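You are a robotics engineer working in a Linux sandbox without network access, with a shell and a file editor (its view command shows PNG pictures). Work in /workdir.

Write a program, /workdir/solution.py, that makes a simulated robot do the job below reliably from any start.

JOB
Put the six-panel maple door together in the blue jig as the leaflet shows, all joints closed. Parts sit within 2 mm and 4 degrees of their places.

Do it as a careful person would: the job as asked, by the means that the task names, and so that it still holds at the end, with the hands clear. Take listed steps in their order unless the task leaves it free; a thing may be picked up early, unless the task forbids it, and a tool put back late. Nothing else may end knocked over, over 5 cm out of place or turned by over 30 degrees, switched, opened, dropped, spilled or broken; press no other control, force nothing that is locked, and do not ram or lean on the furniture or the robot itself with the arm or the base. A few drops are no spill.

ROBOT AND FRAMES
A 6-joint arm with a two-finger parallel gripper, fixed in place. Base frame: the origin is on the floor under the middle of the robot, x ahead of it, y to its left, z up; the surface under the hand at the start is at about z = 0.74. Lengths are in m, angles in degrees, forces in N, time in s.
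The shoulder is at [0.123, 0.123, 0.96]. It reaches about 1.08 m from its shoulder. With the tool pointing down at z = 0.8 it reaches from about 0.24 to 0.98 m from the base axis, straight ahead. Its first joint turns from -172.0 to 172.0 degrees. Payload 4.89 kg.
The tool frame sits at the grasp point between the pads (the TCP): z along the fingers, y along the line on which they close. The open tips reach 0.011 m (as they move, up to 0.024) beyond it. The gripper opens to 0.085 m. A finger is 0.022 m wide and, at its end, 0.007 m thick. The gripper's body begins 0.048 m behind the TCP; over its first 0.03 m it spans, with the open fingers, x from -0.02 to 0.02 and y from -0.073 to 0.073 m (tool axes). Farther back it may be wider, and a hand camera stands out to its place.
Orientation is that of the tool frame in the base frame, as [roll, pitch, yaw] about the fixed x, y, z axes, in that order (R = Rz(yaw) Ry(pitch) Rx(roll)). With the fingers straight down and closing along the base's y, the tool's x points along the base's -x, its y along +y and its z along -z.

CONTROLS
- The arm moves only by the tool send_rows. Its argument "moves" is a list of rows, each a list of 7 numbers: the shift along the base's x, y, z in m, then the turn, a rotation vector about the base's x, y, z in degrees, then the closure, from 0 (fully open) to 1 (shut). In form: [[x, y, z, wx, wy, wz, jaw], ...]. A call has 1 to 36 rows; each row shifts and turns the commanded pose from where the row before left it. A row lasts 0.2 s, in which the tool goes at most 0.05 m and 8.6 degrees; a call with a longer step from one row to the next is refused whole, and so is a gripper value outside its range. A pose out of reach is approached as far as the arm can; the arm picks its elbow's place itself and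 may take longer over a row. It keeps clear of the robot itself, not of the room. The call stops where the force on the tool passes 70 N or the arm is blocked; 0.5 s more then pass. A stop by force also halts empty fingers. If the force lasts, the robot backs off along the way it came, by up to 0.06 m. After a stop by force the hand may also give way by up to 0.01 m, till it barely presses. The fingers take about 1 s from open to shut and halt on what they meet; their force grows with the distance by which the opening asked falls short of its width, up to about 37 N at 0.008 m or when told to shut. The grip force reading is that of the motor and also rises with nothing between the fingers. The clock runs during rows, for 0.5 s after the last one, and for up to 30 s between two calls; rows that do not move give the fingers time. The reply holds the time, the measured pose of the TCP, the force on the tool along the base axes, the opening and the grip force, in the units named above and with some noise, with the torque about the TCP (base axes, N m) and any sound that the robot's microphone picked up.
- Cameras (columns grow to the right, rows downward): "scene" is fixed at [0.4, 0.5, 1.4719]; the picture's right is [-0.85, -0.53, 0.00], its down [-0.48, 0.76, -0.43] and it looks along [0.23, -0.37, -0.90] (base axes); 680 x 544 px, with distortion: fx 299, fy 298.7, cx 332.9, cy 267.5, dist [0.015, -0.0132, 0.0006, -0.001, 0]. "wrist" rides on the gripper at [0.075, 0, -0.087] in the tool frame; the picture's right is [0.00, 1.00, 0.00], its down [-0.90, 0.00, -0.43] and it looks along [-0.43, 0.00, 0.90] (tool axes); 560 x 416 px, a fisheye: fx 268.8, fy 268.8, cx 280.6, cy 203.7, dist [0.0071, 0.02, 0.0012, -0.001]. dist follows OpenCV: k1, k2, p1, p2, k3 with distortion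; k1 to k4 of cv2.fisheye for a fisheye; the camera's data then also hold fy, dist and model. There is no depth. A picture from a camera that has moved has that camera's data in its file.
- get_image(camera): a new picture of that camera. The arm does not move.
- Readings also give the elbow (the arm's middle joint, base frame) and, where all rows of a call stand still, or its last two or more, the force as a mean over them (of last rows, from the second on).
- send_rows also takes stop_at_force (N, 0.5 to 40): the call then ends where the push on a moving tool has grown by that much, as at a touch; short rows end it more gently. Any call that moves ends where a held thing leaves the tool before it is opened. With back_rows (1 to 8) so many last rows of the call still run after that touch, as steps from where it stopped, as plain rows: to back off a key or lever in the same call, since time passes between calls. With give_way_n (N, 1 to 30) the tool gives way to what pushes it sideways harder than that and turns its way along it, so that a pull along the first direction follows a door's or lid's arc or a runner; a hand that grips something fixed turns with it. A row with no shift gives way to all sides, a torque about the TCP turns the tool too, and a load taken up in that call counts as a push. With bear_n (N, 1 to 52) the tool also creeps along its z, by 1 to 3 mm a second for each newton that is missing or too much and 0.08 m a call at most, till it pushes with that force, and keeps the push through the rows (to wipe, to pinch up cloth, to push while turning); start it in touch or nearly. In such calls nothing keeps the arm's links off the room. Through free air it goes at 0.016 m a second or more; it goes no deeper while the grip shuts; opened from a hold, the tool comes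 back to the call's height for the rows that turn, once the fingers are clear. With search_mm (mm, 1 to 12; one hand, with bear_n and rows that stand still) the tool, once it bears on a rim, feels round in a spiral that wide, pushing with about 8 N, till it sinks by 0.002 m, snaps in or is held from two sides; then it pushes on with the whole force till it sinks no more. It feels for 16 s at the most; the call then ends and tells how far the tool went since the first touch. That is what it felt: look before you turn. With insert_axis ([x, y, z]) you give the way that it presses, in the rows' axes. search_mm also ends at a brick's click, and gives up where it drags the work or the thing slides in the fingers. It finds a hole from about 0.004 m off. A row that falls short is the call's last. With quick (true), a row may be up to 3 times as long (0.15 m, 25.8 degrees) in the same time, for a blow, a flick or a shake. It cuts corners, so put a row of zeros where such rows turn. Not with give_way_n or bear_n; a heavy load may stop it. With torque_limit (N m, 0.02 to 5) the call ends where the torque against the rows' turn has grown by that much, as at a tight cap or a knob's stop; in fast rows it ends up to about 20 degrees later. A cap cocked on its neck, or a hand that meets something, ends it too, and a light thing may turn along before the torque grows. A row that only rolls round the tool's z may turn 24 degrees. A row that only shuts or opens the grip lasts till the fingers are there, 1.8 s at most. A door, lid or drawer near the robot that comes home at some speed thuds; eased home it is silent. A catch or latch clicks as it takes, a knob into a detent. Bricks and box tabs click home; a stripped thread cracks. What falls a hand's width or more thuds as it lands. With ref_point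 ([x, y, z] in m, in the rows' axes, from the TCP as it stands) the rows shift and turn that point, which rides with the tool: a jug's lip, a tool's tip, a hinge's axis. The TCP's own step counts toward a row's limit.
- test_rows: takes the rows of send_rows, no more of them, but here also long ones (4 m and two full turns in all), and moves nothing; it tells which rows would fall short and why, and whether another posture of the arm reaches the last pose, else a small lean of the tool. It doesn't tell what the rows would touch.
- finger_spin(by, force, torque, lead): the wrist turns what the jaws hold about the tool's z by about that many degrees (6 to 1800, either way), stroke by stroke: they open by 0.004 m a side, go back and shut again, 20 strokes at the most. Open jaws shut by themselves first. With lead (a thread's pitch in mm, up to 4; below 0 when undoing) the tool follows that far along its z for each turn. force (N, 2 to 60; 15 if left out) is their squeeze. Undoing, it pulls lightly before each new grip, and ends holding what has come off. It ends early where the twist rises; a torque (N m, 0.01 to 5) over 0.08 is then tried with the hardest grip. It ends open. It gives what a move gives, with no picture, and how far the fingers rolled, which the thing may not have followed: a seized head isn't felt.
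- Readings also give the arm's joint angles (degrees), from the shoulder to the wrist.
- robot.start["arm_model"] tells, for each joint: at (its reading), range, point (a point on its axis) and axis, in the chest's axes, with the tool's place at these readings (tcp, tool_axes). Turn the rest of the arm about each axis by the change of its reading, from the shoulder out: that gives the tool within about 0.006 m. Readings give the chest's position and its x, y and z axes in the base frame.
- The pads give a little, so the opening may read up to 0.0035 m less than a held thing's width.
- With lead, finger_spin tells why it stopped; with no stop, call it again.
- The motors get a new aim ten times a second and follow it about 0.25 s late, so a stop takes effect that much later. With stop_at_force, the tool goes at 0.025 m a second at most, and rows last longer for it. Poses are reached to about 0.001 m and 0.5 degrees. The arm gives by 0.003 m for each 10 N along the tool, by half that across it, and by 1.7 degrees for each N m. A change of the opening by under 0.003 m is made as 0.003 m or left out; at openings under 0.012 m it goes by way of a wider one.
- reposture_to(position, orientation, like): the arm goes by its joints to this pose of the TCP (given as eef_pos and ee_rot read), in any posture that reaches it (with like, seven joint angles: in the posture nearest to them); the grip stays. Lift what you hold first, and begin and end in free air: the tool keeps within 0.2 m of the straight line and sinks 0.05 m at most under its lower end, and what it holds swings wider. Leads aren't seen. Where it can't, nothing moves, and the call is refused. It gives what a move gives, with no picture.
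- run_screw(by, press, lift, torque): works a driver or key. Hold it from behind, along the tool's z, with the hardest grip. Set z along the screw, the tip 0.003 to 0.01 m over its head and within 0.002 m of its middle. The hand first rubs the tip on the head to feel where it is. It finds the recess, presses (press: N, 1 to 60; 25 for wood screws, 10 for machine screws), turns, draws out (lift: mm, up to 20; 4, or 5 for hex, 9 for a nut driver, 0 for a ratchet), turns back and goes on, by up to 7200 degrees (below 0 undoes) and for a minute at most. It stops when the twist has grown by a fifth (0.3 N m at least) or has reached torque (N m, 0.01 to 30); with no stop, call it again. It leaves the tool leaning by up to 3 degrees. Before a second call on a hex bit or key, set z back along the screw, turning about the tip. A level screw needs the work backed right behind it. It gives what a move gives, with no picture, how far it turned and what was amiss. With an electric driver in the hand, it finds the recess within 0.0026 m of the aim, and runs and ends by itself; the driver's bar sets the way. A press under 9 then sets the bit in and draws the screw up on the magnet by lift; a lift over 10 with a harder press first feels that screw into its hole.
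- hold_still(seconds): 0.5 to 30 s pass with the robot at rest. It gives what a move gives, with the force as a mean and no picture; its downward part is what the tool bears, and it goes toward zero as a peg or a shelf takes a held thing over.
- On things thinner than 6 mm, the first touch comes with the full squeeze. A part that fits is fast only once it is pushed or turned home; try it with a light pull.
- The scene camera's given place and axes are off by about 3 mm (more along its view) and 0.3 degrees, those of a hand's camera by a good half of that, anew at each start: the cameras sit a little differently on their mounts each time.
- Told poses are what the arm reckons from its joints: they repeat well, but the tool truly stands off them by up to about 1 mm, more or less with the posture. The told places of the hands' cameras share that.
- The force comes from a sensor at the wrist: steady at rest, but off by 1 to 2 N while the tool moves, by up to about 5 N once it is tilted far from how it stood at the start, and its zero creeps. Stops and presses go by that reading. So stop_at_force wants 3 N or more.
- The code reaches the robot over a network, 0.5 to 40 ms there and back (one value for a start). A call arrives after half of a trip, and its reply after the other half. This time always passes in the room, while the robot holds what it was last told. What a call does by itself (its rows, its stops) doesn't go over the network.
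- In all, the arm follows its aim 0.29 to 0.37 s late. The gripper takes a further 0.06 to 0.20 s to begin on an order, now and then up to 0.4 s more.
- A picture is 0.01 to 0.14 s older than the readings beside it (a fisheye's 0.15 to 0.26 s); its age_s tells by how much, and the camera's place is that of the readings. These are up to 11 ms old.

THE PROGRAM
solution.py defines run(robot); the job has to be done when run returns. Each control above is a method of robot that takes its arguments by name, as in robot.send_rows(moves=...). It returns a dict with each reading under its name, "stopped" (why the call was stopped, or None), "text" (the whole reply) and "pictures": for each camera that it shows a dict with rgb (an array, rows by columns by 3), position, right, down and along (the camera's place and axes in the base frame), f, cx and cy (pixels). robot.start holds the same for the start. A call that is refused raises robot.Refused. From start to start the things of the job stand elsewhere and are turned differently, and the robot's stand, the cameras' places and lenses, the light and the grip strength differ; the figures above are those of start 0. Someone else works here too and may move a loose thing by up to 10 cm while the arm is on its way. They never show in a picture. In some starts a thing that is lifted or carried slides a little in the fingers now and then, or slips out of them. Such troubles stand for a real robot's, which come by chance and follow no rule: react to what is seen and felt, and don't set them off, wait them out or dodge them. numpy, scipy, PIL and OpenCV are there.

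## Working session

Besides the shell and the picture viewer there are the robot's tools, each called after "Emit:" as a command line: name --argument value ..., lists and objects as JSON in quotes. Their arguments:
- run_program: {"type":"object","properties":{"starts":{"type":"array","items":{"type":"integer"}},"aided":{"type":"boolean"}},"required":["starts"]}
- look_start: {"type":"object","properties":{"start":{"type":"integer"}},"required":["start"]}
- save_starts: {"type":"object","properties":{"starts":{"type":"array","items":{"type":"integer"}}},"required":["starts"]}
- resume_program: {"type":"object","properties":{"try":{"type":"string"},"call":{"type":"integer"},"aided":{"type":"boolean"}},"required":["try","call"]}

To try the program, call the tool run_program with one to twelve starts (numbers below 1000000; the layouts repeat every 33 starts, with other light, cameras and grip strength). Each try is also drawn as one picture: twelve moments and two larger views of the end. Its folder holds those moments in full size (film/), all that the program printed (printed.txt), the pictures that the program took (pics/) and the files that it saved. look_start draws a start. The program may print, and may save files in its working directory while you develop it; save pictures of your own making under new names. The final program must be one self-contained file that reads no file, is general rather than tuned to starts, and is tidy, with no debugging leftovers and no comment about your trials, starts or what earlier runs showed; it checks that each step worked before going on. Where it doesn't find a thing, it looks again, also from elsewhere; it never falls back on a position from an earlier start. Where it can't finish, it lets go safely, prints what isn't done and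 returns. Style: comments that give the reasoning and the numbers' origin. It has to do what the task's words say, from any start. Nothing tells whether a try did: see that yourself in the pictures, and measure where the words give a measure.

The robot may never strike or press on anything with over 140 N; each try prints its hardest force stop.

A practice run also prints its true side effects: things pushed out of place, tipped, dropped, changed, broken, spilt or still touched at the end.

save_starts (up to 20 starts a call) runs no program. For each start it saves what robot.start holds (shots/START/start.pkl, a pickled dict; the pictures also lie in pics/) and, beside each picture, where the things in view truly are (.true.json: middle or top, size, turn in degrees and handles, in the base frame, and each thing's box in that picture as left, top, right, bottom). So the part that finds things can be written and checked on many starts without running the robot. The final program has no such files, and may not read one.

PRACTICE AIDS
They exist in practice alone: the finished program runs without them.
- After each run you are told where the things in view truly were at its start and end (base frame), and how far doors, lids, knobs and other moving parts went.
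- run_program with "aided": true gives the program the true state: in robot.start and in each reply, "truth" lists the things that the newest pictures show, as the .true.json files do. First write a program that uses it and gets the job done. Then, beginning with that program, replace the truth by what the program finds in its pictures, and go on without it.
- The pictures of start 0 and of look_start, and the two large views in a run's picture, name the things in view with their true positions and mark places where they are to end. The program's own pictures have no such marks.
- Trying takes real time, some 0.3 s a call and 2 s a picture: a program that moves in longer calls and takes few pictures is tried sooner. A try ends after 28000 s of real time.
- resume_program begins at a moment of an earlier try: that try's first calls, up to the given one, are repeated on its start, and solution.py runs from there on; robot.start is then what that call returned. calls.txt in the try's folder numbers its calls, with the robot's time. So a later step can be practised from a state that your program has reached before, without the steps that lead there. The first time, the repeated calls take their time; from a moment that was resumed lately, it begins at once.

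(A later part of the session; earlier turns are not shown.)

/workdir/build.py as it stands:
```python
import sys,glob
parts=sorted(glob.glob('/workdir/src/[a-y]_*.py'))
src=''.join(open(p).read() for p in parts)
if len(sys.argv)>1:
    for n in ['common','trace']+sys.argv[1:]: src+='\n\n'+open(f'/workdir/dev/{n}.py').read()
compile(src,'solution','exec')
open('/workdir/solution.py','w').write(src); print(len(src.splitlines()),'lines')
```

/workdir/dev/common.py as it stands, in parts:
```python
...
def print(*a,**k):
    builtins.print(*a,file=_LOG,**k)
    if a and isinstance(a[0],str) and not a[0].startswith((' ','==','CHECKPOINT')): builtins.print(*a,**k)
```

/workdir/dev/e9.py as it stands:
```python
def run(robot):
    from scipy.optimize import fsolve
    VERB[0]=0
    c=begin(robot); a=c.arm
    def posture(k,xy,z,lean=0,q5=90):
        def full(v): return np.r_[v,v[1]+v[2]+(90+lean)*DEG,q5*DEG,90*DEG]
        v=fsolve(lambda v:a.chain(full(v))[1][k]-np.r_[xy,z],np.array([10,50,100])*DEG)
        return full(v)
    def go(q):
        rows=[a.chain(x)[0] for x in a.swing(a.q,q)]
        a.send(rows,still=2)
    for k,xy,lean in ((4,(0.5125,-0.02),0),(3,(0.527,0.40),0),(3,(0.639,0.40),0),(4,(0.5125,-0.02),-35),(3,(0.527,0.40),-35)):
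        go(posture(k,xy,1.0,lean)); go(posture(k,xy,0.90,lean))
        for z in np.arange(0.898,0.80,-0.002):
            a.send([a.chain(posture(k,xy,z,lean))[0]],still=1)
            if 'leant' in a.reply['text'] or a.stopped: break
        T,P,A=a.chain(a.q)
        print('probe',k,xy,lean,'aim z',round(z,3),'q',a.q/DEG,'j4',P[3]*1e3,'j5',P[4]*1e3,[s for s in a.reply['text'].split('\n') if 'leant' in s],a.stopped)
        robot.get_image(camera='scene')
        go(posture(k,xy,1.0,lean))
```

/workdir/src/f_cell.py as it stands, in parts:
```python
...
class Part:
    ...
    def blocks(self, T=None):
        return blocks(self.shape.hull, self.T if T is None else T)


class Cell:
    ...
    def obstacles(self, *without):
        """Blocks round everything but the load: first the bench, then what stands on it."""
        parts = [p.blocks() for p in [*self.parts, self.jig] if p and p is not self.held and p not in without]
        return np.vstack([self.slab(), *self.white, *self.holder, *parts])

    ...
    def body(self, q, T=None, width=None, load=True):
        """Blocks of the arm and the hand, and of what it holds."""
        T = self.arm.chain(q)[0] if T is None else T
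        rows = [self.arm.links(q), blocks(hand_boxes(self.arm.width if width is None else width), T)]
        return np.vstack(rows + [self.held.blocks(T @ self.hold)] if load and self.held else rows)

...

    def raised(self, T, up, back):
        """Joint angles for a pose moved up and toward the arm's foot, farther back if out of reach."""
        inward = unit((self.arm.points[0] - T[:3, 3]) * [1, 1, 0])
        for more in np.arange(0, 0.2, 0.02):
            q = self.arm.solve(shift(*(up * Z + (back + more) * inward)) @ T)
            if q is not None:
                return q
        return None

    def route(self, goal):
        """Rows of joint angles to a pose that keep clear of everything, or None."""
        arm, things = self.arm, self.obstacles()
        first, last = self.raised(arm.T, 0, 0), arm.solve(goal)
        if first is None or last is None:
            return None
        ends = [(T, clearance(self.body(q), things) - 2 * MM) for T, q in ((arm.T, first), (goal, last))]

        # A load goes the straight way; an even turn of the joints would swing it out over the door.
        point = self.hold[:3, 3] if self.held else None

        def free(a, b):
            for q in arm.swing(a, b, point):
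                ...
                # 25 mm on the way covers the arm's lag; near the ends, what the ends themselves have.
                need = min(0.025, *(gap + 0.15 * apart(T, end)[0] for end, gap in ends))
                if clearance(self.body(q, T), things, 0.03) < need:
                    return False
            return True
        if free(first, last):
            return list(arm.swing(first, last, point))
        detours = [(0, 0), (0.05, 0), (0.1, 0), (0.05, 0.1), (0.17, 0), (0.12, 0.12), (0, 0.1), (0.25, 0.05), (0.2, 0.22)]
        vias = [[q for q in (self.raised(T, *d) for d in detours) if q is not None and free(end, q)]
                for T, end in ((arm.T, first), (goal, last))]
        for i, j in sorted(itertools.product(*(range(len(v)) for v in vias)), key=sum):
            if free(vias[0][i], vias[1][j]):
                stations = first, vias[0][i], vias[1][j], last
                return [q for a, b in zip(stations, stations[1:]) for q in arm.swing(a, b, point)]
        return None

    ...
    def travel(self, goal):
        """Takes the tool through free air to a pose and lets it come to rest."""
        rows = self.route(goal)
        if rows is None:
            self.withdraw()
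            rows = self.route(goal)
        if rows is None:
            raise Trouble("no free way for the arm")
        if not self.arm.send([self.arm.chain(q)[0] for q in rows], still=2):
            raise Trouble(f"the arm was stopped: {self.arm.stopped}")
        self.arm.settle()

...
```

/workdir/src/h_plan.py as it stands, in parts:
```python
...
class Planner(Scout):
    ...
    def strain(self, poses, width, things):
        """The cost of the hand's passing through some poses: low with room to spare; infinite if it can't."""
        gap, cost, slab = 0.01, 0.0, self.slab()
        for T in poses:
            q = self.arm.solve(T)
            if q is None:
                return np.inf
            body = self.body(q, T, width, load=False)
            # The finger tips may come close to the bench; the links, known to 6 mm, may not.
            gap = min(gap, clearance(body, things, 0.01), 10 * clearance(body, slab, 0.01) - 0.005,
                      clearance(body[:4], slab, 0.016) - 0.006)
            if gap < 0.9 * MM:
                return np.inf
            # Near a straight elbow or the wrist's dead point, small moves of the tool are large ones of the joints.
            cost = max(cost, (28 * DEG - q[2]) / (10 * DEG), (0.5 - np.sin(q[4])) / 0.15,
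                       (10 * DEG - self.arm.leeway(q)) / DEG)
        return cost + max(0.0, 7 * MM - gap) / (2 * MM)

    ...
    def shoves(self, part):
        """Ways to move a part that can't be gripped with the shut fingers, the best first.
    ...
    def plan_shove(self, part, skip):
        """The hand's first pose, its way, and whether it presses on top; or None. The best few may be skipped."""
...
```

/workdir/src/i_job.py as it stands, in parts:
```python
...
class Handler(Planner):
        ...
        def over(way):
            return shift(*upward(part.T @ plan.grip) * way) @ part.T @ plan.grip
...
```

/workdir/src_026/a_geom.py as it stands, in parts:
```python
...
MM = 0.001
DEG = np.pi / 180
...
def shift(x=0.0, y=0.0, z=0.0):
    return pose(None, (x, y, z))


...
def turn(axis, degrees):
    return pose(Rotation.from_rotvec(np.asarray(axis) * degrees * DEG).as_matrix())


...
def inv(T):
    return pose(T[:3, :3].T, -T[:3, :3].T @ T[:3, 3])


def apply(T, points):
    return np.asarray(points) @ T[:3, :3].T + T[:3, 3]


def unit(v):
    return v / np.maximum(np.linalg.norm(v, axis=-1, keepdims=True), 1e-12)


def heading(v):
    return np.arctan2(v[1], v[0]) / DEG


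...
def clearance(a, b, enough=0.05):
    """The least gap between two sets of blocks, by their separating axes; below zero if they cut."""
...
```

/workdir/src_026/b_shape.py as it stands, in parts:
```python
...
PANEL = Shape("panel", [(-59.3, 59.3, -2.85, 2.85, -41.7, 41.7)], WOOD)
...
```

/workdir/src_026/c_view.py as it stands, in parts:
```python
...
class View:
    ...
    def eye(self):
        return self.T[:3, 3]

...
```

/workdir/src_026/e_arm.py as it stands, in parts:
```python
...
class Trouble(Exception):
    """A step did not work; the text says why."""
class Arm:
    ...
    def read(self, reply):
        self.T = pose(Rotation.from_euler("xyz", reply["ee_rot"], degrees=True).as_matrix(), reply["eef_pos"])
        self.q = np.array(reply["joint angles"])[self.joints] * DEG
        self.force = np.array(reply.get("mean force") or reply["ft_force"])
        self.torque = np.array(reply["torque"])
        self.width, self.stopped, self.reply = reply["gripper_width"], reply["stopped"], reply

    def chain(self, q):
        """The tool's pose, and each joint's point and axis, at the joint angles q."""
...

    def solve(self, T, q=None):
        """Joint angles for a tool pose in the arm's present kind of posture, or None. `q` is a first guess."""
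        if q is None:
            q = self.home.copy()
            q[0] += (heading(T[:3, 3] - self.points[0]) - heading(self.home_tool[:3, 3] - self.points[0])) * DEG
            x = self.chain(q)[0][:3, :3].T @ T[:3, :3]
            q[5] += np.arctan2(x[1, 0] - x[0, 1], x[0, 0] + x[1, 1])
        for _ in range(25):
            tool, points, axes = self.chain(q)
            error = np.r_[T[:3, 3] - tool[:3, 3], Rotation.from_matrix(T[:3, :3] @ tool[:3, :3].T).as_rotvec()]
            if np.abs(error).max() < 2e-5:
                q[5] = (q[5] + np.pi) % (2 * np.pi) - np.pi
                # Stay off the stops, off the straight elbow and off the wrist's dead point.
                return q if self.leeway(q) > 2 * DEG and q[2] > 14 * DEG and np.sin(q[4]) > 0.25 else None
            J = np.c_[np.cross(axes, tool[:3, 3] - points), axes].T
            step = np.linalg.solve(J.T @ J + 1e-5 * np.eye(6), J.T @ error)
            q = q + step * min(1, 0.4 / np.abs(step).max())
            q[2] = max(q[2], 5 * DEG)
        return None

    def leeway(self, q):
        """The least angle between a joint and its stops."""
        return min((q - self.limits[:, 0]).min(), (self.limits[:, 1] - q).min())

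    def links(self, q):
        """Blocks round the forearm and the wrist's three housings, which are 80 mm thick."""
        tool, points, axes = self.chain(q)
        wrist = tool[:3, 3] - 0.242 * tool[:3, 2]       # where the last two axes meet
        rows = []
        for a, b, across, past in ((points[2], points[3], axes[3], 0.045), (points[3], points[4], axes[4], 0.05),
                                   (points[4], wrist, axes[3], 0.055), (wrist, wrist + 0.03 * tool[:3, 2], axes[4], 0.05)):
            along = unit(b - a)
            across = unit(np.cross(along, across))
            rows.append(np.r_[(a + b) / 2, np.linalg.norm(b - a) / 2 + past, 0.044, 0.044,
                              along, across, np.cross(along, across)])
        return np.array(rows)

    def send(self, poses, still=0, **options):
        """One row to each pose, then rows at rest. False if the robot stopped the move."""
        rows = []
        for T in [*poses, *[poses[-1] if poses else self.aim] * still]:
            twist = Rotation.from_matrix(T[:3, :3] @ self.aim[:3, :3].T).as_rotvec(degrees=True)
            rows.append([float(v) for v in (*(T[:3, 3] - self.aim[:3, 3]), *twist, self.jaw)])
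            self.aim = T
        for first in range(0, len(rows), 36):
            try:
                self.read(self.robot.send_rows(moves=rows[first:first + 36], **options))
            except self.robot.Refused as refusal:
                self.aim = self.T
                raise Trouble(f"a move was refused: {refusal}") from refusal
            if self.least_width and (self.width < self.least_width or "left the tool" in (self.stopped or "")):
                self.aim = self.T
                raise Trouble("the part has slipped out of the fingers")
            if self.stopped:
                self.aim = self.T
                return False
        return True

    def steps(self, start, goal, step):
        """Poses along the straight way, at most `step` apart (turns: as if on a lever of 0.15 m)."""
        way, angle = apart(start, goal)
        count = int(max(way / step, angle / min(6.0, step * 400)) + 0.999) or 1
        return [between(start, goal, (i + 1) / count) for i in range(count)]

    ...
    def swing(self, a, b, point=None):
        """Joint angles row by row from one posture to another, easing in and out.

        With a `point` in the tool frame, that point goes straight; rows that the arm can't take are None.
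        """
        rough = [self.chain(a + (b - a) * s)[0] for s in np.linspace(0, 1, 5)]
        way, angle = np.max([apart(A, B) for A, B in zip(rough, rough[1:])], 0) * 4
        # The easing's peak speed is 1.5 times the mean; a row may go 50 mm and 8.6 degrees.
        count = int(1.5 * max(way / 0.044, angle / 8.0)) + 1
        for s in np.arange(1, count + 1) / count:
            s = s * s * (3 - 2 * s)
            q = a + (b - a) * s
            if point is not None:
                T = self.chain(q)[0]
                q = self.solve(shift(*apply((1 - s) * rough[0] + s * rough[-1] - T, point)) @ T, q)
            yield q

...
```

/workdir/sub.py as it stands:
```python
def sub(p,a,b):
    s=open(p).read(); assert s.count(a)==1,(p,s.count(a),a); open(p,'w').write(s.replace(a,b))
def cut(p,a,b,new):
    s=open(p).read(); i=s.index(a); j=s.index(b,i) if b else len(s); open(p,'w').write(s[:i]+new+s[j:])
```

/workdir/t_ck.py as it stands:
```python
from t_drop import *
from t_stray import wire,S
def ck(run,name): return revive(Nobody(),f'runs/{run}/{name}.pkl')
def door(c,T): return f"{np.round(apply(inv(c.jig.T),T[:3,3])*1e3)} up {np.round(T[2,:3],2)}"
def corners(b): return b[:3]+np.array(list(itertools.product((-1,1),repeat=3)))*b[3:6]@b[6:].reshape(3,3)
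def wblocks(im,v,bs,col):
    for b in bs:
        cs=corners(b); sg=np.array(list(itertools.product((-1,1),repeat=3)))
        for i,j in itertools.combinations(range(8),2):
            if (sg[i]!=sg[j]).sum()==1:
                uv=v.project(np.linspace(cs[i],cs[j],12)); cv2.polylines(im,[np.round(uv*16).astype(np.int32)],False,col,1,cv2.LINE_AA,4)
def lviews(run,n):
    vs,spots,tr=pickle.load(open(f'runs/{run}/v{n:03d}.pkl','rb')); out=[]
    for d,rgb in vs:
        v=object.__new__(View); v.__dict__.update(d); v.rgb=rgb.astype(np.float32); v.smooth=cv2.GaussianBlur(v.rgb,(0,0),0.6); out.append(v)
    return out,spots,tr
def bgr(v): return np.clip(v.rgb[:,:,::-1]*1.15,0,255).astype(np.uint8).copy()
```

Emit:
run_program --starts '[0]' --aided true

```text
start 0: the program ran to its end; ended at 204 s after 156 calls; force stops 1, the hardest at 72 N; side effects: none; picture: runs/026_start0/film.png
truly, at the start (base frame, m): maple stile middle [0.65, 0.19, 0.762], turned -87.0 degrees; maple stile middle [0.52, 0.194, 0.762], turned -92.0 degrees; end rail middle [0.508, 0.56, 0.749], turned 3.0 degrees; middle rail middle [0.626, 0.596, 0.749], turned 2.0 degrees; middle rail middle [0.702, 0.578, 0.749], turned 0.0 degrees; end rail middle [0.774, 0.563, 0.749], turned -2.0 degrees; door panel middle [0.533, -0.215, 0.79], turned -90.0 degrees; door panel middle [0.573, -0.215, 0.79], turned -90.0 degrees; door panel middle [0.613, -0.215, 0.79], turned -90.0 degrees; door panel middle [0.653, -0.216, 0.79], turned -90.0 degrees; door panel middle [0.693, -0.216, 0.79], turned -90.0 degrees; door panel middle [0.733, -0.216, 0.79], turned -90.0 degrees; maple muntin middle [0.937, -0.146, 0.755], turned -32.0 degrees; maple muntin middle [0.589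, -0.344, 0.755], turned 2.0 degrees; maple muntin middle [0.761, -0.356, 0.755], turned 37.0 degrees; panel holder middle [0.633, -0.216, 0.752], turned -90.0 degrees
truly, at the end (base frame, m): maple stile middle [0.65, 0.19, 0.762], turned -87.0 degrees; maple stile middle [0.52, 0.194, 0.762], turned -92.0 degrees; end rail middle [0.508, 0.56, 0.749], turned 3.0 degrees; middle rail middle [0.627, 0.597, 0.749], turned 2.0 degrees; middle rail middle [0.702, 0.578, 0.749], turned 0.0 degrees; end rail middle [0.774, 0.563, 0.749], turned -2.0 degrees; door panel middle [0.533, -0.215, 0.79], turned -90.0 degrees; door panel middle [0.573, -0.215, 0.79], turned -90.0 degrees; door panel middle [0.613, -0.215, 0.79], turned -90.0 degrees; door panel middle [0.653, -0.216, 0.79], turned -90.0 degrees; door panel middle [0.693, -0.216, 0.79], turned -90.0 degrees; door panel middle [0.733, -0.216, 0.79], turned -90.0 degrees; maple muntin middle [0.937, -0.146, 0.755], turned -32.0 degrees; maple muntin middle [0.589, -0.344, 0.755], turned 2.0 degrees; maple muntin middle [0.761, -0.356, 0.755], turned 37.0 degrees; frame leaflet middle [0.957, 0.56, 0.873], turned -84.0 degrees
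probe 4 (0.5125, -0.02) 0 aim z 0.842 q [-19.7  52.1 113.4 255.7  90.1  89.9] j4 [ 470.38 -139.45  841.62] j5 [513.19 -19.86 841.7 ] ['the forearm leant on something, up to 7 N'] None
probe 3 (0.527, 0.4) 0 aim z 0.85 q [ 40.   61.8  80.3 232.   90.2  89.9] j4 [526.78 400.99 851.56] j5 [445.13 498.29 851.64] ['the forearm leant on something, up to 16 N'] None
probe 3 (0.639, 0.4) 0 aim z 0.85 q [ 34.   70.9  58.5 219.6  89.8  89.9] j4 [640.05 399.86 850.28] j5 [569.01 505.16 850.36] ['the forearm leant on something, up to 10 N'] None
probe 4 (0.5125, -0.02) -35 aim z 0.822 q [-19.8  46.9 114.4 211.5  89.9  90.1] j4 [ 472.47 -141.01  879.15] j5 [515.54 -21.51 879.21] [] stopped in row 2: the force on the tool passed its limit at 72 N (the readings are from after the stop); the commanded pose is now the measured one
probe 3 (0.527, 0.4) -35 aim z 0.864 q [ 40.   61.6  80.8 199.2  90.1  90.1] j4 [525.   399.5  851.61] j5 [443.38 496.83 851.67] ['the forearm leant on something, up to 13 N'] None
```

```bash
cd /workdir && python3 - <<'E'
from sub import *
sub('dev/e9.py',"((4,(0.5125,-0.02),0),(3,(0.527,0.40),0),(3,(0.639,0.40),0),(4,(0.5125,-0.02),-35),(3,(0.527,0.40),-35))","((3,(0.515,0.04),0),(3,(0.481,0.04),0),(3,(0.549,0.04),0),(3,(0.515,0.04),-25),(3,(0.46,0.04),0))")
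sub('dev/e9.py',"posture(k,xy,0.90,lean)","posture(k,xy,0.885,lean)")
sub('dev/e9.py',"np.arange(0.898,","np.arange(0.883,")
E
python3 build.py e9; grep -n "leant" runs/025_start73/trace.txt | head -3 | cut -c1-520; grep TRUTH runs/025_start77/trace.txt | grep "\[44[0-9]\]" | head -2
```

```text
2159 lines
1063:   [643] TEXT clock: 1235.2 | eef_pos: [0.7275, 0.1969, 0.9686] | ee_rot: [-89.0, 0.2, -89.9] | ft_force: [-0.8, 0.2, -3.8] | mean force: [-0.13, 1.28, -3.3] | torque: [0.0, -0.29, 0.0] | gripper_width: 0.0835 | finger_force: 25.2 | joint angles: [8.2, 49.6, 0.0, 111.5, 252.1, 98.1, -89.9] | elbow: [0.379, 0.0531, 1.2359] | joints allow a turn about the tool's z of: [260.0, -80.0] | the forearm leant on something, up to 77 N | chest position: [-0.0001, -0.0, 0.9599] | chest axes: [[1.0, 0.0, 0.0], [0.0, 1.0, 0
```

Emit:
run_program --starts '[0]' --aided true

```text
start 0: the program ran to its end; ended at 143 s after 116 calls; force stops 0; side effects: none; picture: runs/027_start0/film.png
truly, at the start (base frame, m): maple stile middle [0.65, 0.19, 0.762], turned -87.0 degrees; maple stile middle [0.52, 0.194, 0.762], turned -92.0 degrees; end rail middle [0.508, 0.56, 0.749], turned 3.0 degrees; middle rail middle [0.626, 0.596, 0.749], turned 2.0 degrees; middle rail middle [0.702, 0.578, 0.749], turned 0.0 degrees; end rail middle [0.774, 0.563, 0.749], turned -2.0 degrees; door panel middle [0.533, -0.215, 0.79], turned -90.0 degrees; door panel middle [0.573, -0.215, 0.79], turned -90.0 degrees; door panel middle [0.613, -0.215, 0.79], turned -90.0 degrees; door panel middle [0.653, -0.216, 0.79], turned -90.0 degrees; door panel middle [0.693, -0.216, 0.79], turned -90.0 degrees; door panel middle [0.733, -0.216, 0.79], turned -90.0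 degrees; maple muntin middle [0.937, -0.146, 0.755], turned -32.0 degrees; maple muntin middle [0.589, -0.344, 0.755], turned 2.0 degrees; maple muntin middle [0.761, -0.356, 0.755], turned 37.0 degrees; panel holder middle [0.633, -0.216, 0.752], turned -90.0 degrees
truly, at the end (base frame, m): maple stile middle [0.65, 0.19, 0.762], turned -87.0 degrees; maple stile middle [0.52, 0.194, 0.762], turned -92.0 degrees; end rail middle [0.508, 0.56, 0.749], turned 3.0 degrees; middle rail middle [0.626, 0.596, 0.749], turned 2.0 degrees; middle rail middle [0.702, 0.578, 0.749], turned 0.0 degrees; end rail middle [0.774, 0.563, 0.749], turned -2.0 degrees; door panel middle [0.533, -0.215, 0.79], turned -90.0 degrees; door panel middle [0.573, -0.215, 0.79], turned -90.0 degrees; door panel middle [0.613, -0.215, 0.79], turned -90.0 degrees; door panel middle [0.653, -0.216, 0.79], turned -90.0 degrees; door panel middle [0.693, -0.216, 0.79], turned -90.0 degrees; door panel middle [0.733, -0.216, 0.79], turned -90.0 degrees; maple muntin middle [0.937, -0.146, 0.755], turned -32.0 degrees; maple muntin middle [0.589, -0.344, 0.755], turned 2.0 degrees; maple muntin middle [0.761, -0.356, 0.755], turned 37.0 degrees
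probe 3 (0.515, 0.04) 0 aim z 0.853 q [  4.2  51.4 110.1 251.7  90.1  90. ] j4 [514.67  40.5  853.47] j5 [505.36 167.18 853.55] ['the forearm leant on something, up to 16 N'] None
probe 3 (0.481, 0.04) 0 aim z 0.849 q [  4.4  50.6 115.5 256.3  89.8  90. ] j4 [480.68  39.48 849.3 ] j5 [470.93 166.13 849.38] ['the forearm leant on something, up to 15 N'] None
probe 3 (0.549, 0.04) 0 aim z 0.845 q [  3.9  54.1 104.  248.1  90.2  90. ] j4 [548.75  40.43 845.55] j5 [540.1  167.16 845.63] ['the forearm leant on something, up to 8 N'] None
probe 3 (0.515, 0.04) -25 aim z 0.853 q [  4.   51.4 110.  226.8  89.7  90. ] j4 [515.46  38.96 853.68] j5 [506.62 165.67 853.76] ['the forearm leant on something, up to 19 N'] None
probe 3 (0.46, 0.04) 0 aim z 0.833 q [  4.6  52.2 118.2 260.3  89.9  89.8] j4 [459.22  39.24 834.04] j5 [449.03 165.85 834.12] ['the forearm leant on something, up to 12 N'] None
```

```bash
cd /workdir && cat low.sh; grep -n "^==\|>pick\|again\|forget\|DROP" runs/025_start73/trace.txt | sed -n '/== 12/,$p' | cut -c1-170 | head -40
```

```text
#!/bin/bash
# contact rows of the lowering in a call range
awk -v a=$2 -v b=$3 'match($0,/\[[0-9]+\]/){n=substr($0,RSTART+1,RLENGTH-2)+0} n>=a&&n<=b' runs/$1/trace.txt | grep -E "go<lower|lower<|HOLD|aim_with" | python3 -c "
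import sys,re
L=sys.stdin.read().splitlines(); base=None
for i,l in enumerate(L):
    if 'HOLD' in l: print(l.strip()); continue
    v=[float(x) for x in re.findall(r'-?\d+\.\d*',l.split(' err ')[1])]; F=v[6:9]; T=v[9:12]
    if 'aim_with' in l: base=F+T; print(l.split()[0],'aim',v[3:6]); continue
    if base is None: continue
    d=[round(a-b,2) for a,b in zip(F+T,base)]
    if d[2]>1.5 or i+1==len(L) or 'go<' not in L[i+1] and 'go<' in l: print(l.split()[0],v[3:6],'F',d[:3],'T',d[3:])
"
880:== 12 upper panel
881:  [515] >pick panel [-416.  111.   49.] up [0. 0. 1.] cost 0.0 open 24 tool z [ 0. -0. -1.] y [ 0.02 -1.    0.  ]
892:   [525] DROP panel at [0.6553, -0.0887, 0.9658]
893:the part has slipped out of the fingers; trying again
895:  [526] >forget panel [-288.   84.  185.] up [-0.01 -0.    1.  ]
914:  [545] >forget panel [-124.   68.   10.] up [0.03 0.99 0.16]
922:  [558] >pick panel [-157.  106.    3.] up [-0.  1.  0.] cost 7.8 open 85 tool z [ 0. -0. -1.] y [ 0.16  0.99 -0.  ]
1272:the upper panel doesn't go in; trying again
1304:  [747] >pick panel [-156.  106.    3.] up [-0.  1.  0.] cost 7.8 open 85 tool z [ 0. -0. -1.] y [ 0.16  0.99 -0.  ]
1609:the upper panel doesn't go in; trying again
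1641:  [892] >pick panel [-157.  106.    3.] up [-0.  1.  0.] cost 7.8 open 85 tool z [ 0. -0. -1.] y [-0.16 -0.99  0.  ]
1710:== 13 upper panel
1711:  [930] >pick panel [-416.  151.   49.] up [0. 0. 1.] cost 0.0 open 24 tool z [ 0. -0. -1.] y [ 0.02 -1.    0.  ]
1784:== 14 top stile
1785:  [968] >pick stile [ -1. 216.  22.] up [ 0.  0. -1.] cost 0.0 open 37 tool z [ 0. -0. -1.] y [-0.1 -1.   0. ]
1790:  [970] >forget stile [ -1. 216.  22.] up [ 0.  0. -1.]
1791:a stile is not where it was; trying again
1801:  [985] >pick stile [ -2. 239.   9.] up [-0.  1.  0.] cost 5.6 open 63 tool z [ 0. -0. -1.] y [ 0.07  1.   -0.  ]
```

```bash
cd /workdir && ./low.sh 025_start73 565 735 | cut -c1-130 | awk '/HOLD|aim/{print;n=0;next} n++<3' | head -50; ./low.sh 025_start73 895 930 | cut -c1-130 | head; grep "fit target" runs/025_start73/trace.txt | awk -F'[][]' '$2>565 && $2<640' | cut -c1-170
```

```text
[573] HOLD panel change [ 0.05 -1.02 -0.12][ 0.24 -0.1   0.05] after [-0.8  0.4  0.7]
[575] aim [0.2, 1.4, 291.4]
[587] [-0.3, 0.9, 258.0] F [-0.3, -0.1, 3.6] T [-0.06, -0.12, -0.01]
[590] [-0.4, 1.0, 258.0] F [-0.3, 0.1, 3.4] T [-0.08, -0.13, -0.02]
[593] [-0.9, 1.3, 258.6] F [1.1, 0.3, 4.9] T [-0.07, 0.04, -0.01]
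[614] HOLD panel change [ 0.01 -0.05  0.  ][ 0.03 -0.01  0.03] after [-0.8  0.7  0.6]
[616] aim [-0.3, 1.2, 290.5]
[628] [-0.8, 1.5, 258.0] F [-0.5, 0.0, 4.2] T [0.02, -0.17, 0.01]
[631] [-0.6, 1.4, 258.0] F [-0.8, 0.1, 4.0] T [-0.06, -0.19, 0.05]
[634] [-1.7, 1.1, 258.0] F [-0.4, -0.3, 3.6] T [-0.05, -0.19, 0.0]
[646] HOLD panel change [-0.01 -0.   -0.  ][ 0.01 -0.    0.01] after [-0.1  0.4  1. ]
[648] aim [0.2, 2.5, 291.2]
[660] [-0.7, 3.0, 258.4] F [0.2, -0.1, 4.0] T [0.03, 0.0, -0.02]
[663] HOLD panel change [ 0.36 -0.07  0.03][ 0.01 -0.02 -0.15] after [-0.2  0.9  1.4]
[665] aim [-0.0, 0.1, 290.9]
[666] aim [-0.5, -1.1, 290.8]
[681] [-0.2, 0.2, 217.2] F [-0.1, -0.1, -0.2] T [-0.03, -0.01, -0.01]
[684] HOLD panel change [ 0.2  -0.06 -0.  ][ 0.01 -0.   -0.06] after [-1.2  0.8  0.8]
[686] aim [1.4, 1.7, 290.9]
[687] aim [2.2, 1.2, 290.9]
[699] [1.8, 1.5, 258.0] F [-0.5, -0.2, 3.7] T [-0.05, -0.16, -0.06]
[705] [1.4, 1.8, 217.1] F [0.0, -0.7, -0.4] T [-0.08, 0.01, -0.01]
[708] HOLD panel change [ 0.03 -0.01  0.  ][-0.01 -0.   -0.01] after
[710] aim [-2.6, 1.7, 291.6]
[711] aim [-2.8, 0.6, 291.3]
[716] [-3.0, 1.2, 282.1] F [0.5, 0.1, 3.3] T [0.0, 0.16, -0.05]
[719] [-1.9, 0.8, 282.0] F [0.5, 0.0, 2.9] T [-0.12, 0.16, 0.02]
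[722] [-1.9, 0.7, 282.0] F [0.6, -0.1, 3.0] T [-0.02, 0.16, -0.04]
[909] HOLD panel change [-0.05 -1.05  0.04][0.29 0.   0.05] after [-0.7  0.9  0.5]
[911] aim [-0.4, 0.1, 290.9]
[926] [-0.4, 0.5, 211.7] F [0.2, -0.2, 0.3] T [0.07, 0.01, 0.02]
   [573] fit target<insert<put_in<keep_at<g middle rail [0.13 0.49 0.18][ 0.1 -0.  -0. ] sup 0.57 n 48 sc 0.75 sig [0.2 0.4 0.2][0.2 0.1 0.1]
   [573] fit target<insert<put_in<keep_at<g middle rail [0.09 0.95 0.18][ 0.14 -0.    0.  ] sup 1.00 n 13 sc 0.55 sig [0.7 0.5 0.2][0.2 0.1 0.1]
   [614] fit target<insert<put_in<keep_at<g middle rail [ 0.29 -0.11  0.16][ 0.05 -0.01  0.01] sup 0.86 n 52 sc 0.80 sig [0.2 0.3 0.2][0.2 0.1 0.1]
   [614] fit target<insert<put_in<keep_at<g middle rail [ 0.32 -0.03  0.06][-0.   -0.01 -0.  ] sup 1.00 n 15 sc 0.67 sig [0.6 0.5 0.2][0.2 0.1 0.1]
```

```bash
cd /workdir && cp -r src src_028 && python3 - <<'E'
from sub import *
p='src/e_arm.py'
cut(p,'    def solve(self','    def leeway','''    def solve(self, T, q=None):
        """Joint angles for a tool pose, in the kind of posture that the guess `q` has; or None.

        With one pad above the other, the usual posture would hang the wrist down to the bench, so
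        the wrist is then turned over.
        """
        if q is None:
            q = self.home.copy()
            q[0] += (heading(T[:3, 3] - self.points[0]) - heading(self.home_tool[:3, 3] - self.points[0])) * DEG
            if abs(T[2, 1]) > 0.8:
                q[3:5] -= np.pi / 2, np.pi
            x = self.chain(q)[0][:3, :3].T @ T[:3, :3]
            q[5] += np.arctan2(x[1, 0] - x[0, 1], x[0, 0] + x[1, 1])
        side = np.sign(q[4])
        for _ in range(25):
            tool, points, axes = self.chain(q)
            error = np.r_[T[:3, 3] - tool[:3, 3], Rotation.from_matrix(T[:3, :3] @ tool[:3, :3].T).as_rotvec()]
            if np.abs(error).max() < 2e-5:
                q = np.r_[q[:5], (q[5] + np.pi) % (2 * np.pi) - np.pi]
                # Stay off the stops, off the straight elbow and off the wrist's dead point.
                return q if self.leeway(q) > 2 * DEG and q[2] > 14 * DEG and side * np.sin(q[4]) > 0.25 else None
            J = np.c_[np.cross(axes, tool[:3, 3] - points), axes].T
            step = np.linalg.solve(J.T @ J + 1e-5 * np.eye(6), J.T @ error)
            q = q + step * min(1, 0.4 / np.abs(step).max())
            q[2] = max(q[2], 5 * DEG)
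        return None

''')
cut(p,'    def links(self','    def send(','''    def links(self, q):
        """Blocks round the forearm and its round end, 120 mm thick, and the wrist's three housings."""
        tool, points, axes = self.chain(q)
        end = points[3] + 0.009 * unit(points[3] - points[2])
        wrist = tool[:3, 3] - 0.242 * tool[:3, 2]       # where the last two axes meet
        rows = []
        for a, b, across, past, half in ((points[2], end, axes[3], 0, 0.06), (end, end + MM * axes[3], Z, 0.06, 0.06),
                                         (points[3], points[4], axes[4], 0.05, 0.046), (points[4], wrist, axes[3], 0.057, 0.046),
                                         (wrist, wrist + 0.03 * tool[:3, 2], axes[4], 0.05, 0.046)):
            along = unit(b - a)
            across = unit(np.cross(along, across))
            rows.append(np.r_[(a + b) / 2, np.linalg.norm(b - a) / 2 + past, half, half, along, across, np.cross(along, across)])
        return np.array(rows)

    def call(self, control, **arguments):
        """Runs one of the robot's moving controls. False if the robot stopped the move."""
        try:
            self.read(control(**arguments))
        except self.robot.Refused as refusal:
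            self.aim = self.T
            raise Trouble(f"a move was refused: {refusal}") from refusal
        slipped = self.least_width and (self.width < self.least_width or "left the tool" in (self.stopped or ""))
        if slipped or self.stopped:
            self.aim = self.T
        if slipped:
            raise Trouble("the part has slipped out of the fingers")
        return not self.stopped

''')
cut(p,'        for first in range(0, len(rows), 36):','    def steps(','''        return all(self.call(self.robot.send_rows, moves=rows[first:first + 36], **options)
                   for first in range(0, len(rows), 36))

    def follow(self, postures):
        """Goes through some joint angles and comes to rest. Rows can't lead through the wrist's dead point."""
        for regular, stretch in itertools.groupby(postures, lambda q: abs(np.sin(q[4])) > 0.24):
            stretch = list(stretch)
            poses = [self.chain(q)[0] for q in stretch]
            if regular and np.sin(stretch[0][4]) * np.sin(self.q[4]) < 0.05:
                like = np.zeros(7)
                like[self.joints], self.aim = stretch[0] / DEG, poses[0]
                angles = Rotation.from_matrix(self.aim[:3, :3]).as_euler("xyz", degrees=True)
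                if not self.call(self.robot.reposture_to, position=self.aim[:3, 3].tolist(), orientation=angles.tolist(),
                                 like=like.tolist()):
                    return False
            if regular and not self.send(poses, still=2):
                return False
        return True

''')
sub(p,'''            if point is not None:
                T = self.chain(q)[0]''','''            if point is not None and np.sin(a[4]) * np.sin(b[4]) > 0.05:
                T = self.chain(q)[0]''')
sub(p,"        With a `point` in the tool frame, that point goes straight; rows that the arm can't take are None.\n","        A `point` in the tool frame goes straight, unless the wrist turns over. Rows that the arm\n        can't take are None.\n")
p='src/f_cell.py'
sub(p,'''    def raised(self, T, up, back):
        """Joint angles for a pose moved up and toward the arm's foot, farther back if out of reach."""
        inward = unit((self.arm.points[0] - T[:3, 3]) * [1, 1, 0])
        for more in np.arange(0, 0.2, 0.02):
            q = self.arm.solve(shift(*(up * Z + (back + more) * inward)) @ T)
            if q is not None:
                return q
        return None
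''','''    def raised(self, T, q, up, back):
        """Joint angles near q for their pose T moved up and toward the arm's foot, farther back if out of reach."""
        inward = unit((self.arm.points[0] - T[:3, 3]) * [1, 1, 0])
        for more in np.arange(0, 0.2, 0.02):
            moved = self.arm.solve(shift(*(up * Z + (back + more) * inward)) @ T, q)
            if moved is not None:
                return moved
        return q
''')
sub(p,'''        first, last = self.raised(arm.T, 0, 0), arm.solve(goal)
        if first is None or last is None:''','''        first, last = self.raised(arm.T, arm.q, 0, 0), arm.solve(goal)
        if last is None:''')
sub(p,"[q for q in (self.raised(T, *d) for d in detours) if q is not None and free(end, q)]","[q for q in (self.raised(T, end, *d) for d in detours) if free(end, q)]")
sub(p,"if not self.arm.send([self.arm.chain(q)[0] for q in rows], still=2):","if not self.arm.follow(rows):")
p='src/h_plan.py'
sub(p,"clearance(body[:4], slab","clearance(body[:5], slab")
sub(p,"(0.5 - np.sin(q[4])) / 0.15","(0.5 - abs(np.sin(q[4]))) / 0.15")
E
cat t_plan4.py | head -60; cat t_drop.py | head -30; grep -h "LOCATE\|>shove\|plan_shove" runs/025_start78/trace.txt runs/025_start80/trace.txt | cut -c1-200 | head -12
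```

```text
from t_stray import *
states=pickle.load(open('view/states.pkl','rb'))
def mk():
  for name,c,e,vs in drops():
    if name not in states or (len(sys.argv)>1 and name not in sys.argv[1:]): continue
    upgrade(c); s,T,l=states[name]; part=Part(S[s],T,l); c.parts.append(part); part.known=True
    if S[s].kind!=S[e['shape']].kind: continue
    slots=sum(c.steps,[]); slot=[x for x in slots if not x.part and x.shape is part.shape][0]
    for x in slots[:slots.index(slot)]:
        if not x.part and (len(slots)>0):
            x.attitude=x.attitudes[0]; x.part=Part(x.shape,c.jig.T@x.at@x.attitude); x.part.fitted=True
            loose=[p for p in c.loose(x.shape.kind) if p is not part]
            if loose: c.parts.remove(loose[0])
            c.parts.append(x.part)
    yield name,c,part,slot
if __name__=='__main__':
  for name,c,part,slot in mk():
    D=inv(c.jig.T); t0=time.time()
    print(name,slot.name,np.round(apply(D,part.T[:3,3])*1e3),np.round(part.T[2,:3],2),end=' ')
    p=c.choose(slot,part)
    if p: print(f'DIRECT {p.cost:.1f} open {p.opening*1e3:.0f}',f'{time.time()-t0:.0f}s'); continue
    p=c.reach_for(part); print(f'{time.time()-t0:.0f}s',end=' ')
    if p:
        T=c.free_place(part,p.square,slot); print(f'REGRIP {p.cost:.1f}',T if T is None else (np.round(apply(D,T[:3,3])*1e3),np.round(T[2,:3],2)),f'{time.time()-t0:.0f}s',end=' ')
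        if T is not None: print(); continue
    s=c.plan_shove(part,0)
    print('SHOVE',s if s is None else (np.round(D[:3,:3]@s[0][:3,2],2),np.round(D[:3,:3]@s[1]*1e3),s[2]),f'{time.time()-t0:.0f}s')
from lib import *
exec(open('dev/common.py').read().split('import builtins')[0])
_src=open('dev/trace.py').read(); exec(_src[_src.index('def revive'):_src.index('def begin')]); NCALL=[0]; CELL=[None]
Counter=lambda r:r
class Nobody: start={}
def mask_hand(v,width):
    hand = np.zeros(v.valid.shape, np.uint8)
    for points in hand_outline(width):
        cv2.fillConvexPoly(hand, cv2.convexHull(v.project(apply(v.tool, points)).astype(np.int32)), 1)
    v.valid[cv2.dilate(hand, np.ones((9, 9))) > 0] = 0
def drops(pat='runs/024_*/e?.pkl'):
    for f in sorted(glob.glob(pat)):
        run=f.split('/')[1]; k=f[-5]; e=pickle.load(open(f,'rb'))
        c=revive(Nobody(),f'runs/{run}/d{k}.pkl'); vs=[]
        for n in e['views']:
            try: v=getview(run,n,c.mount)
            except ValueError: continue
            mask_hand(v,0.0); vs.append(v)
        yield run[9:]+'_'+k,c,e,vs
if __name__=='__main__':
    for name,c,e,vs in drops():
        for i,v in enumerate(vs): cv2.imwrite(f'view/d_{name}_{i}.png',v.rgb.astype(np.uint8)[:,:,::-1])
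        print(name,e['shape'],len(vs),end='; ')
  [73] LOCATE ['muntin'] 5 views at [-466.   90.    0.] -> muntin [-468.   97.   15.] up [0. 0. 1.] level err [ 0.4  0.2 -0.1] tilt 0 22s
  [203] LOCATE ['rail'] 5 views at [332. 191.   0.] -> rail [330. 197.  10.] up [-0. -1.  0.] level err [0.5 0.5 0.4] tilt 90 25s
  [227] LOCATE ['rail'] 5 views at [290.  63.   0.] -> rail [288.  65.  15.] up [-0.28 -0.96 -0.  ]  err [ 0.5  0.9 -0.3] tilt 90 23s
  [297] LOCATE ['panel'] 5 views at [-80.  14.  11.] -> panel [-81.  21.  71.] up [ 1. -0.  0.]  err [ 0.   0.2 -0.6] tilt 90 18s
  [297] >shove panel [-81.  21.  71.] up [ 1. -0.  0.]
  [297] >plan_shove 0
  [297] <plan_shove None 2s
  [309] LOCATE ['panel'] 5 views at [-83.  13.  11.] -> panel [-81.  21.  71.] up [1. 0. 0.]  err [ 0.1  0.4 -0.6] tilt 90 19s
  [309] >shove panel [-81.  21.  71.] up [1. 0. 0.]
  [309] >plan_shove 0
  [309] <plan_shove None 2s
  [321] LOCATE ['panel'] 5 views at [-83.  13.  11.] -> panel [-81.  21.  70.] up [ 1. -0.  0.]  err [ 0.1  0.3 -0.7] tilt 90 18s
```

```bash
cd /workdir && grep -h "LOCATE" runs/025_start80/trace.txt | cut -c1-200 | sed -n '3,6p'; cat > t_sh.py <<'E'
from t_ck import *
def case(run,n,at,rot):
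    c=ck(run,f'l{n}'); part=Part(PANEL,c.jig.T@shift(*np.array(at)*MM)@rot,False); c.parts.append(part); part.strayed=True
    return c,part
cases=[case('025_start78',297,(-81,21,71),turn(Y,-90)),case('025_start80',567,(-28,21,54),turn(X,10))]
if __name__=='__main__':
  for c,part in cases:
    D=inv(c.jig.T); things=c.obstacles(part)[1:]
    print('gap',clearance(part.blocks(),things),[ (s.name) for st in c.steps for s in st if s.part][-1])
    sh=c.shoves(part); print(len(sh))
    for point,way,top in sh[:8]: print(np.round(apply(D,point)*1e3),np.round(D[:3,:3]@way*1e3),top)
    print([(np.round(apply(D,point)*1e3),np.round(D[:3,:3]@way*1e3)) for point,way,top in sh if abs((D[:3,:3]@way)[1])<0.003])
    t0=time.time(); s=c.plan_shove(part,0)
    print('SHOVE',s if s is None else (np.round(apply(D,s[0][:3,3])*1e3),np.round(D[:3,:3]@s[0][:3,2],2),np.round(D[:3,:3]@s[1]*1e3),s[2]),f'{time.time()-t0:.0f}s')
E
python3 t_sh.py
```

```text
  [567] LOCATE ['panel'] 5 views at [-30.  17.  11.] -> panel [-28.  21.  54.] up [ 0.   -0.17  0.99]  err [-0.  -0.5 -1. ] tilt 171 16s
  [577] LOCATE ['panel'] 5 views at [-22.  16.  11.] -> panel [-28.  21.  53.] up [-0.    0.17  0.99]  err [-0.  -0.2 -1.5] tilt 171 19s
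  [588] LOCATE ['panel'] 5 views at [-23.  17.  11.] -> panel [-28.  21.  53.] up [-0.    0.17  0.99]  err [-0.1 -0.3 -1.5] tilt 171 18s
  [598] LOCATE ['panel'] 5 views at [-23.  18.  11.] -> panel [-28.  21.  53.] up [-0.    0.17  0.99]  err [ 0.  -0.3 -1.4] tilt 171 20s
gap 0.0006000000000001022 left end rail
30
[-117.  -15.   42.] [92. 92.  0.] False
[-103.  -17.   42.] [ 65. 113.   0.] False
[-103.  -17.   42.] [45. 78.  0.] False
[-117.  -15.   42.] [64. 64.  0.] False
[-131.   -8.   42.] [113.  65.   0.] False
[-90. -11.  42.] [ 34. 126.   0.] False
[-59. -17.  42.] [-30.  52.   0.] False
[-103.  -17.   42.] [30. 52.  0.] False
[(array([-143.,   21.,   42.]), array([60., -0., -0.])), (array([-143.,   21.,   42.]), array([90., -0., -0.])), (array([-143.,   21.,   42.]), array([130.,  -0.,  -0.]))]
SHOVE None 2s
gap 0.0009817639783520418 upper panel
37
[  1. -30.  42.] [-65. 113.  -0.] False
[ 21. -28.  42.] [-92.  92.  -0.] False
[-28.  -9.  42.] [-0. 90. -0.] False
[-77. -28.  42.] [92. 92. -0.] False
[-16. -23.  42.] [-23.  87.  -0.] False
[-40. -23.  42.] [23. 87. -0.] False
[  1. -30.  42.] [-45.  78.  -0.] False
[-57. -30.  42.] [45. 78. -0.] False
[(array([51., 21., 42.]), array([-60.,   0.,   0.])), (array([-107.,   21.,   42.]), array([60., -0., -0.])), (array([-107.,   21.,   42.]), array([90., -0., -0.])), (array([-107.,   21.,   42.]), array([130.,  -0.,  -0.]))]
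SHOVE None 3s
```

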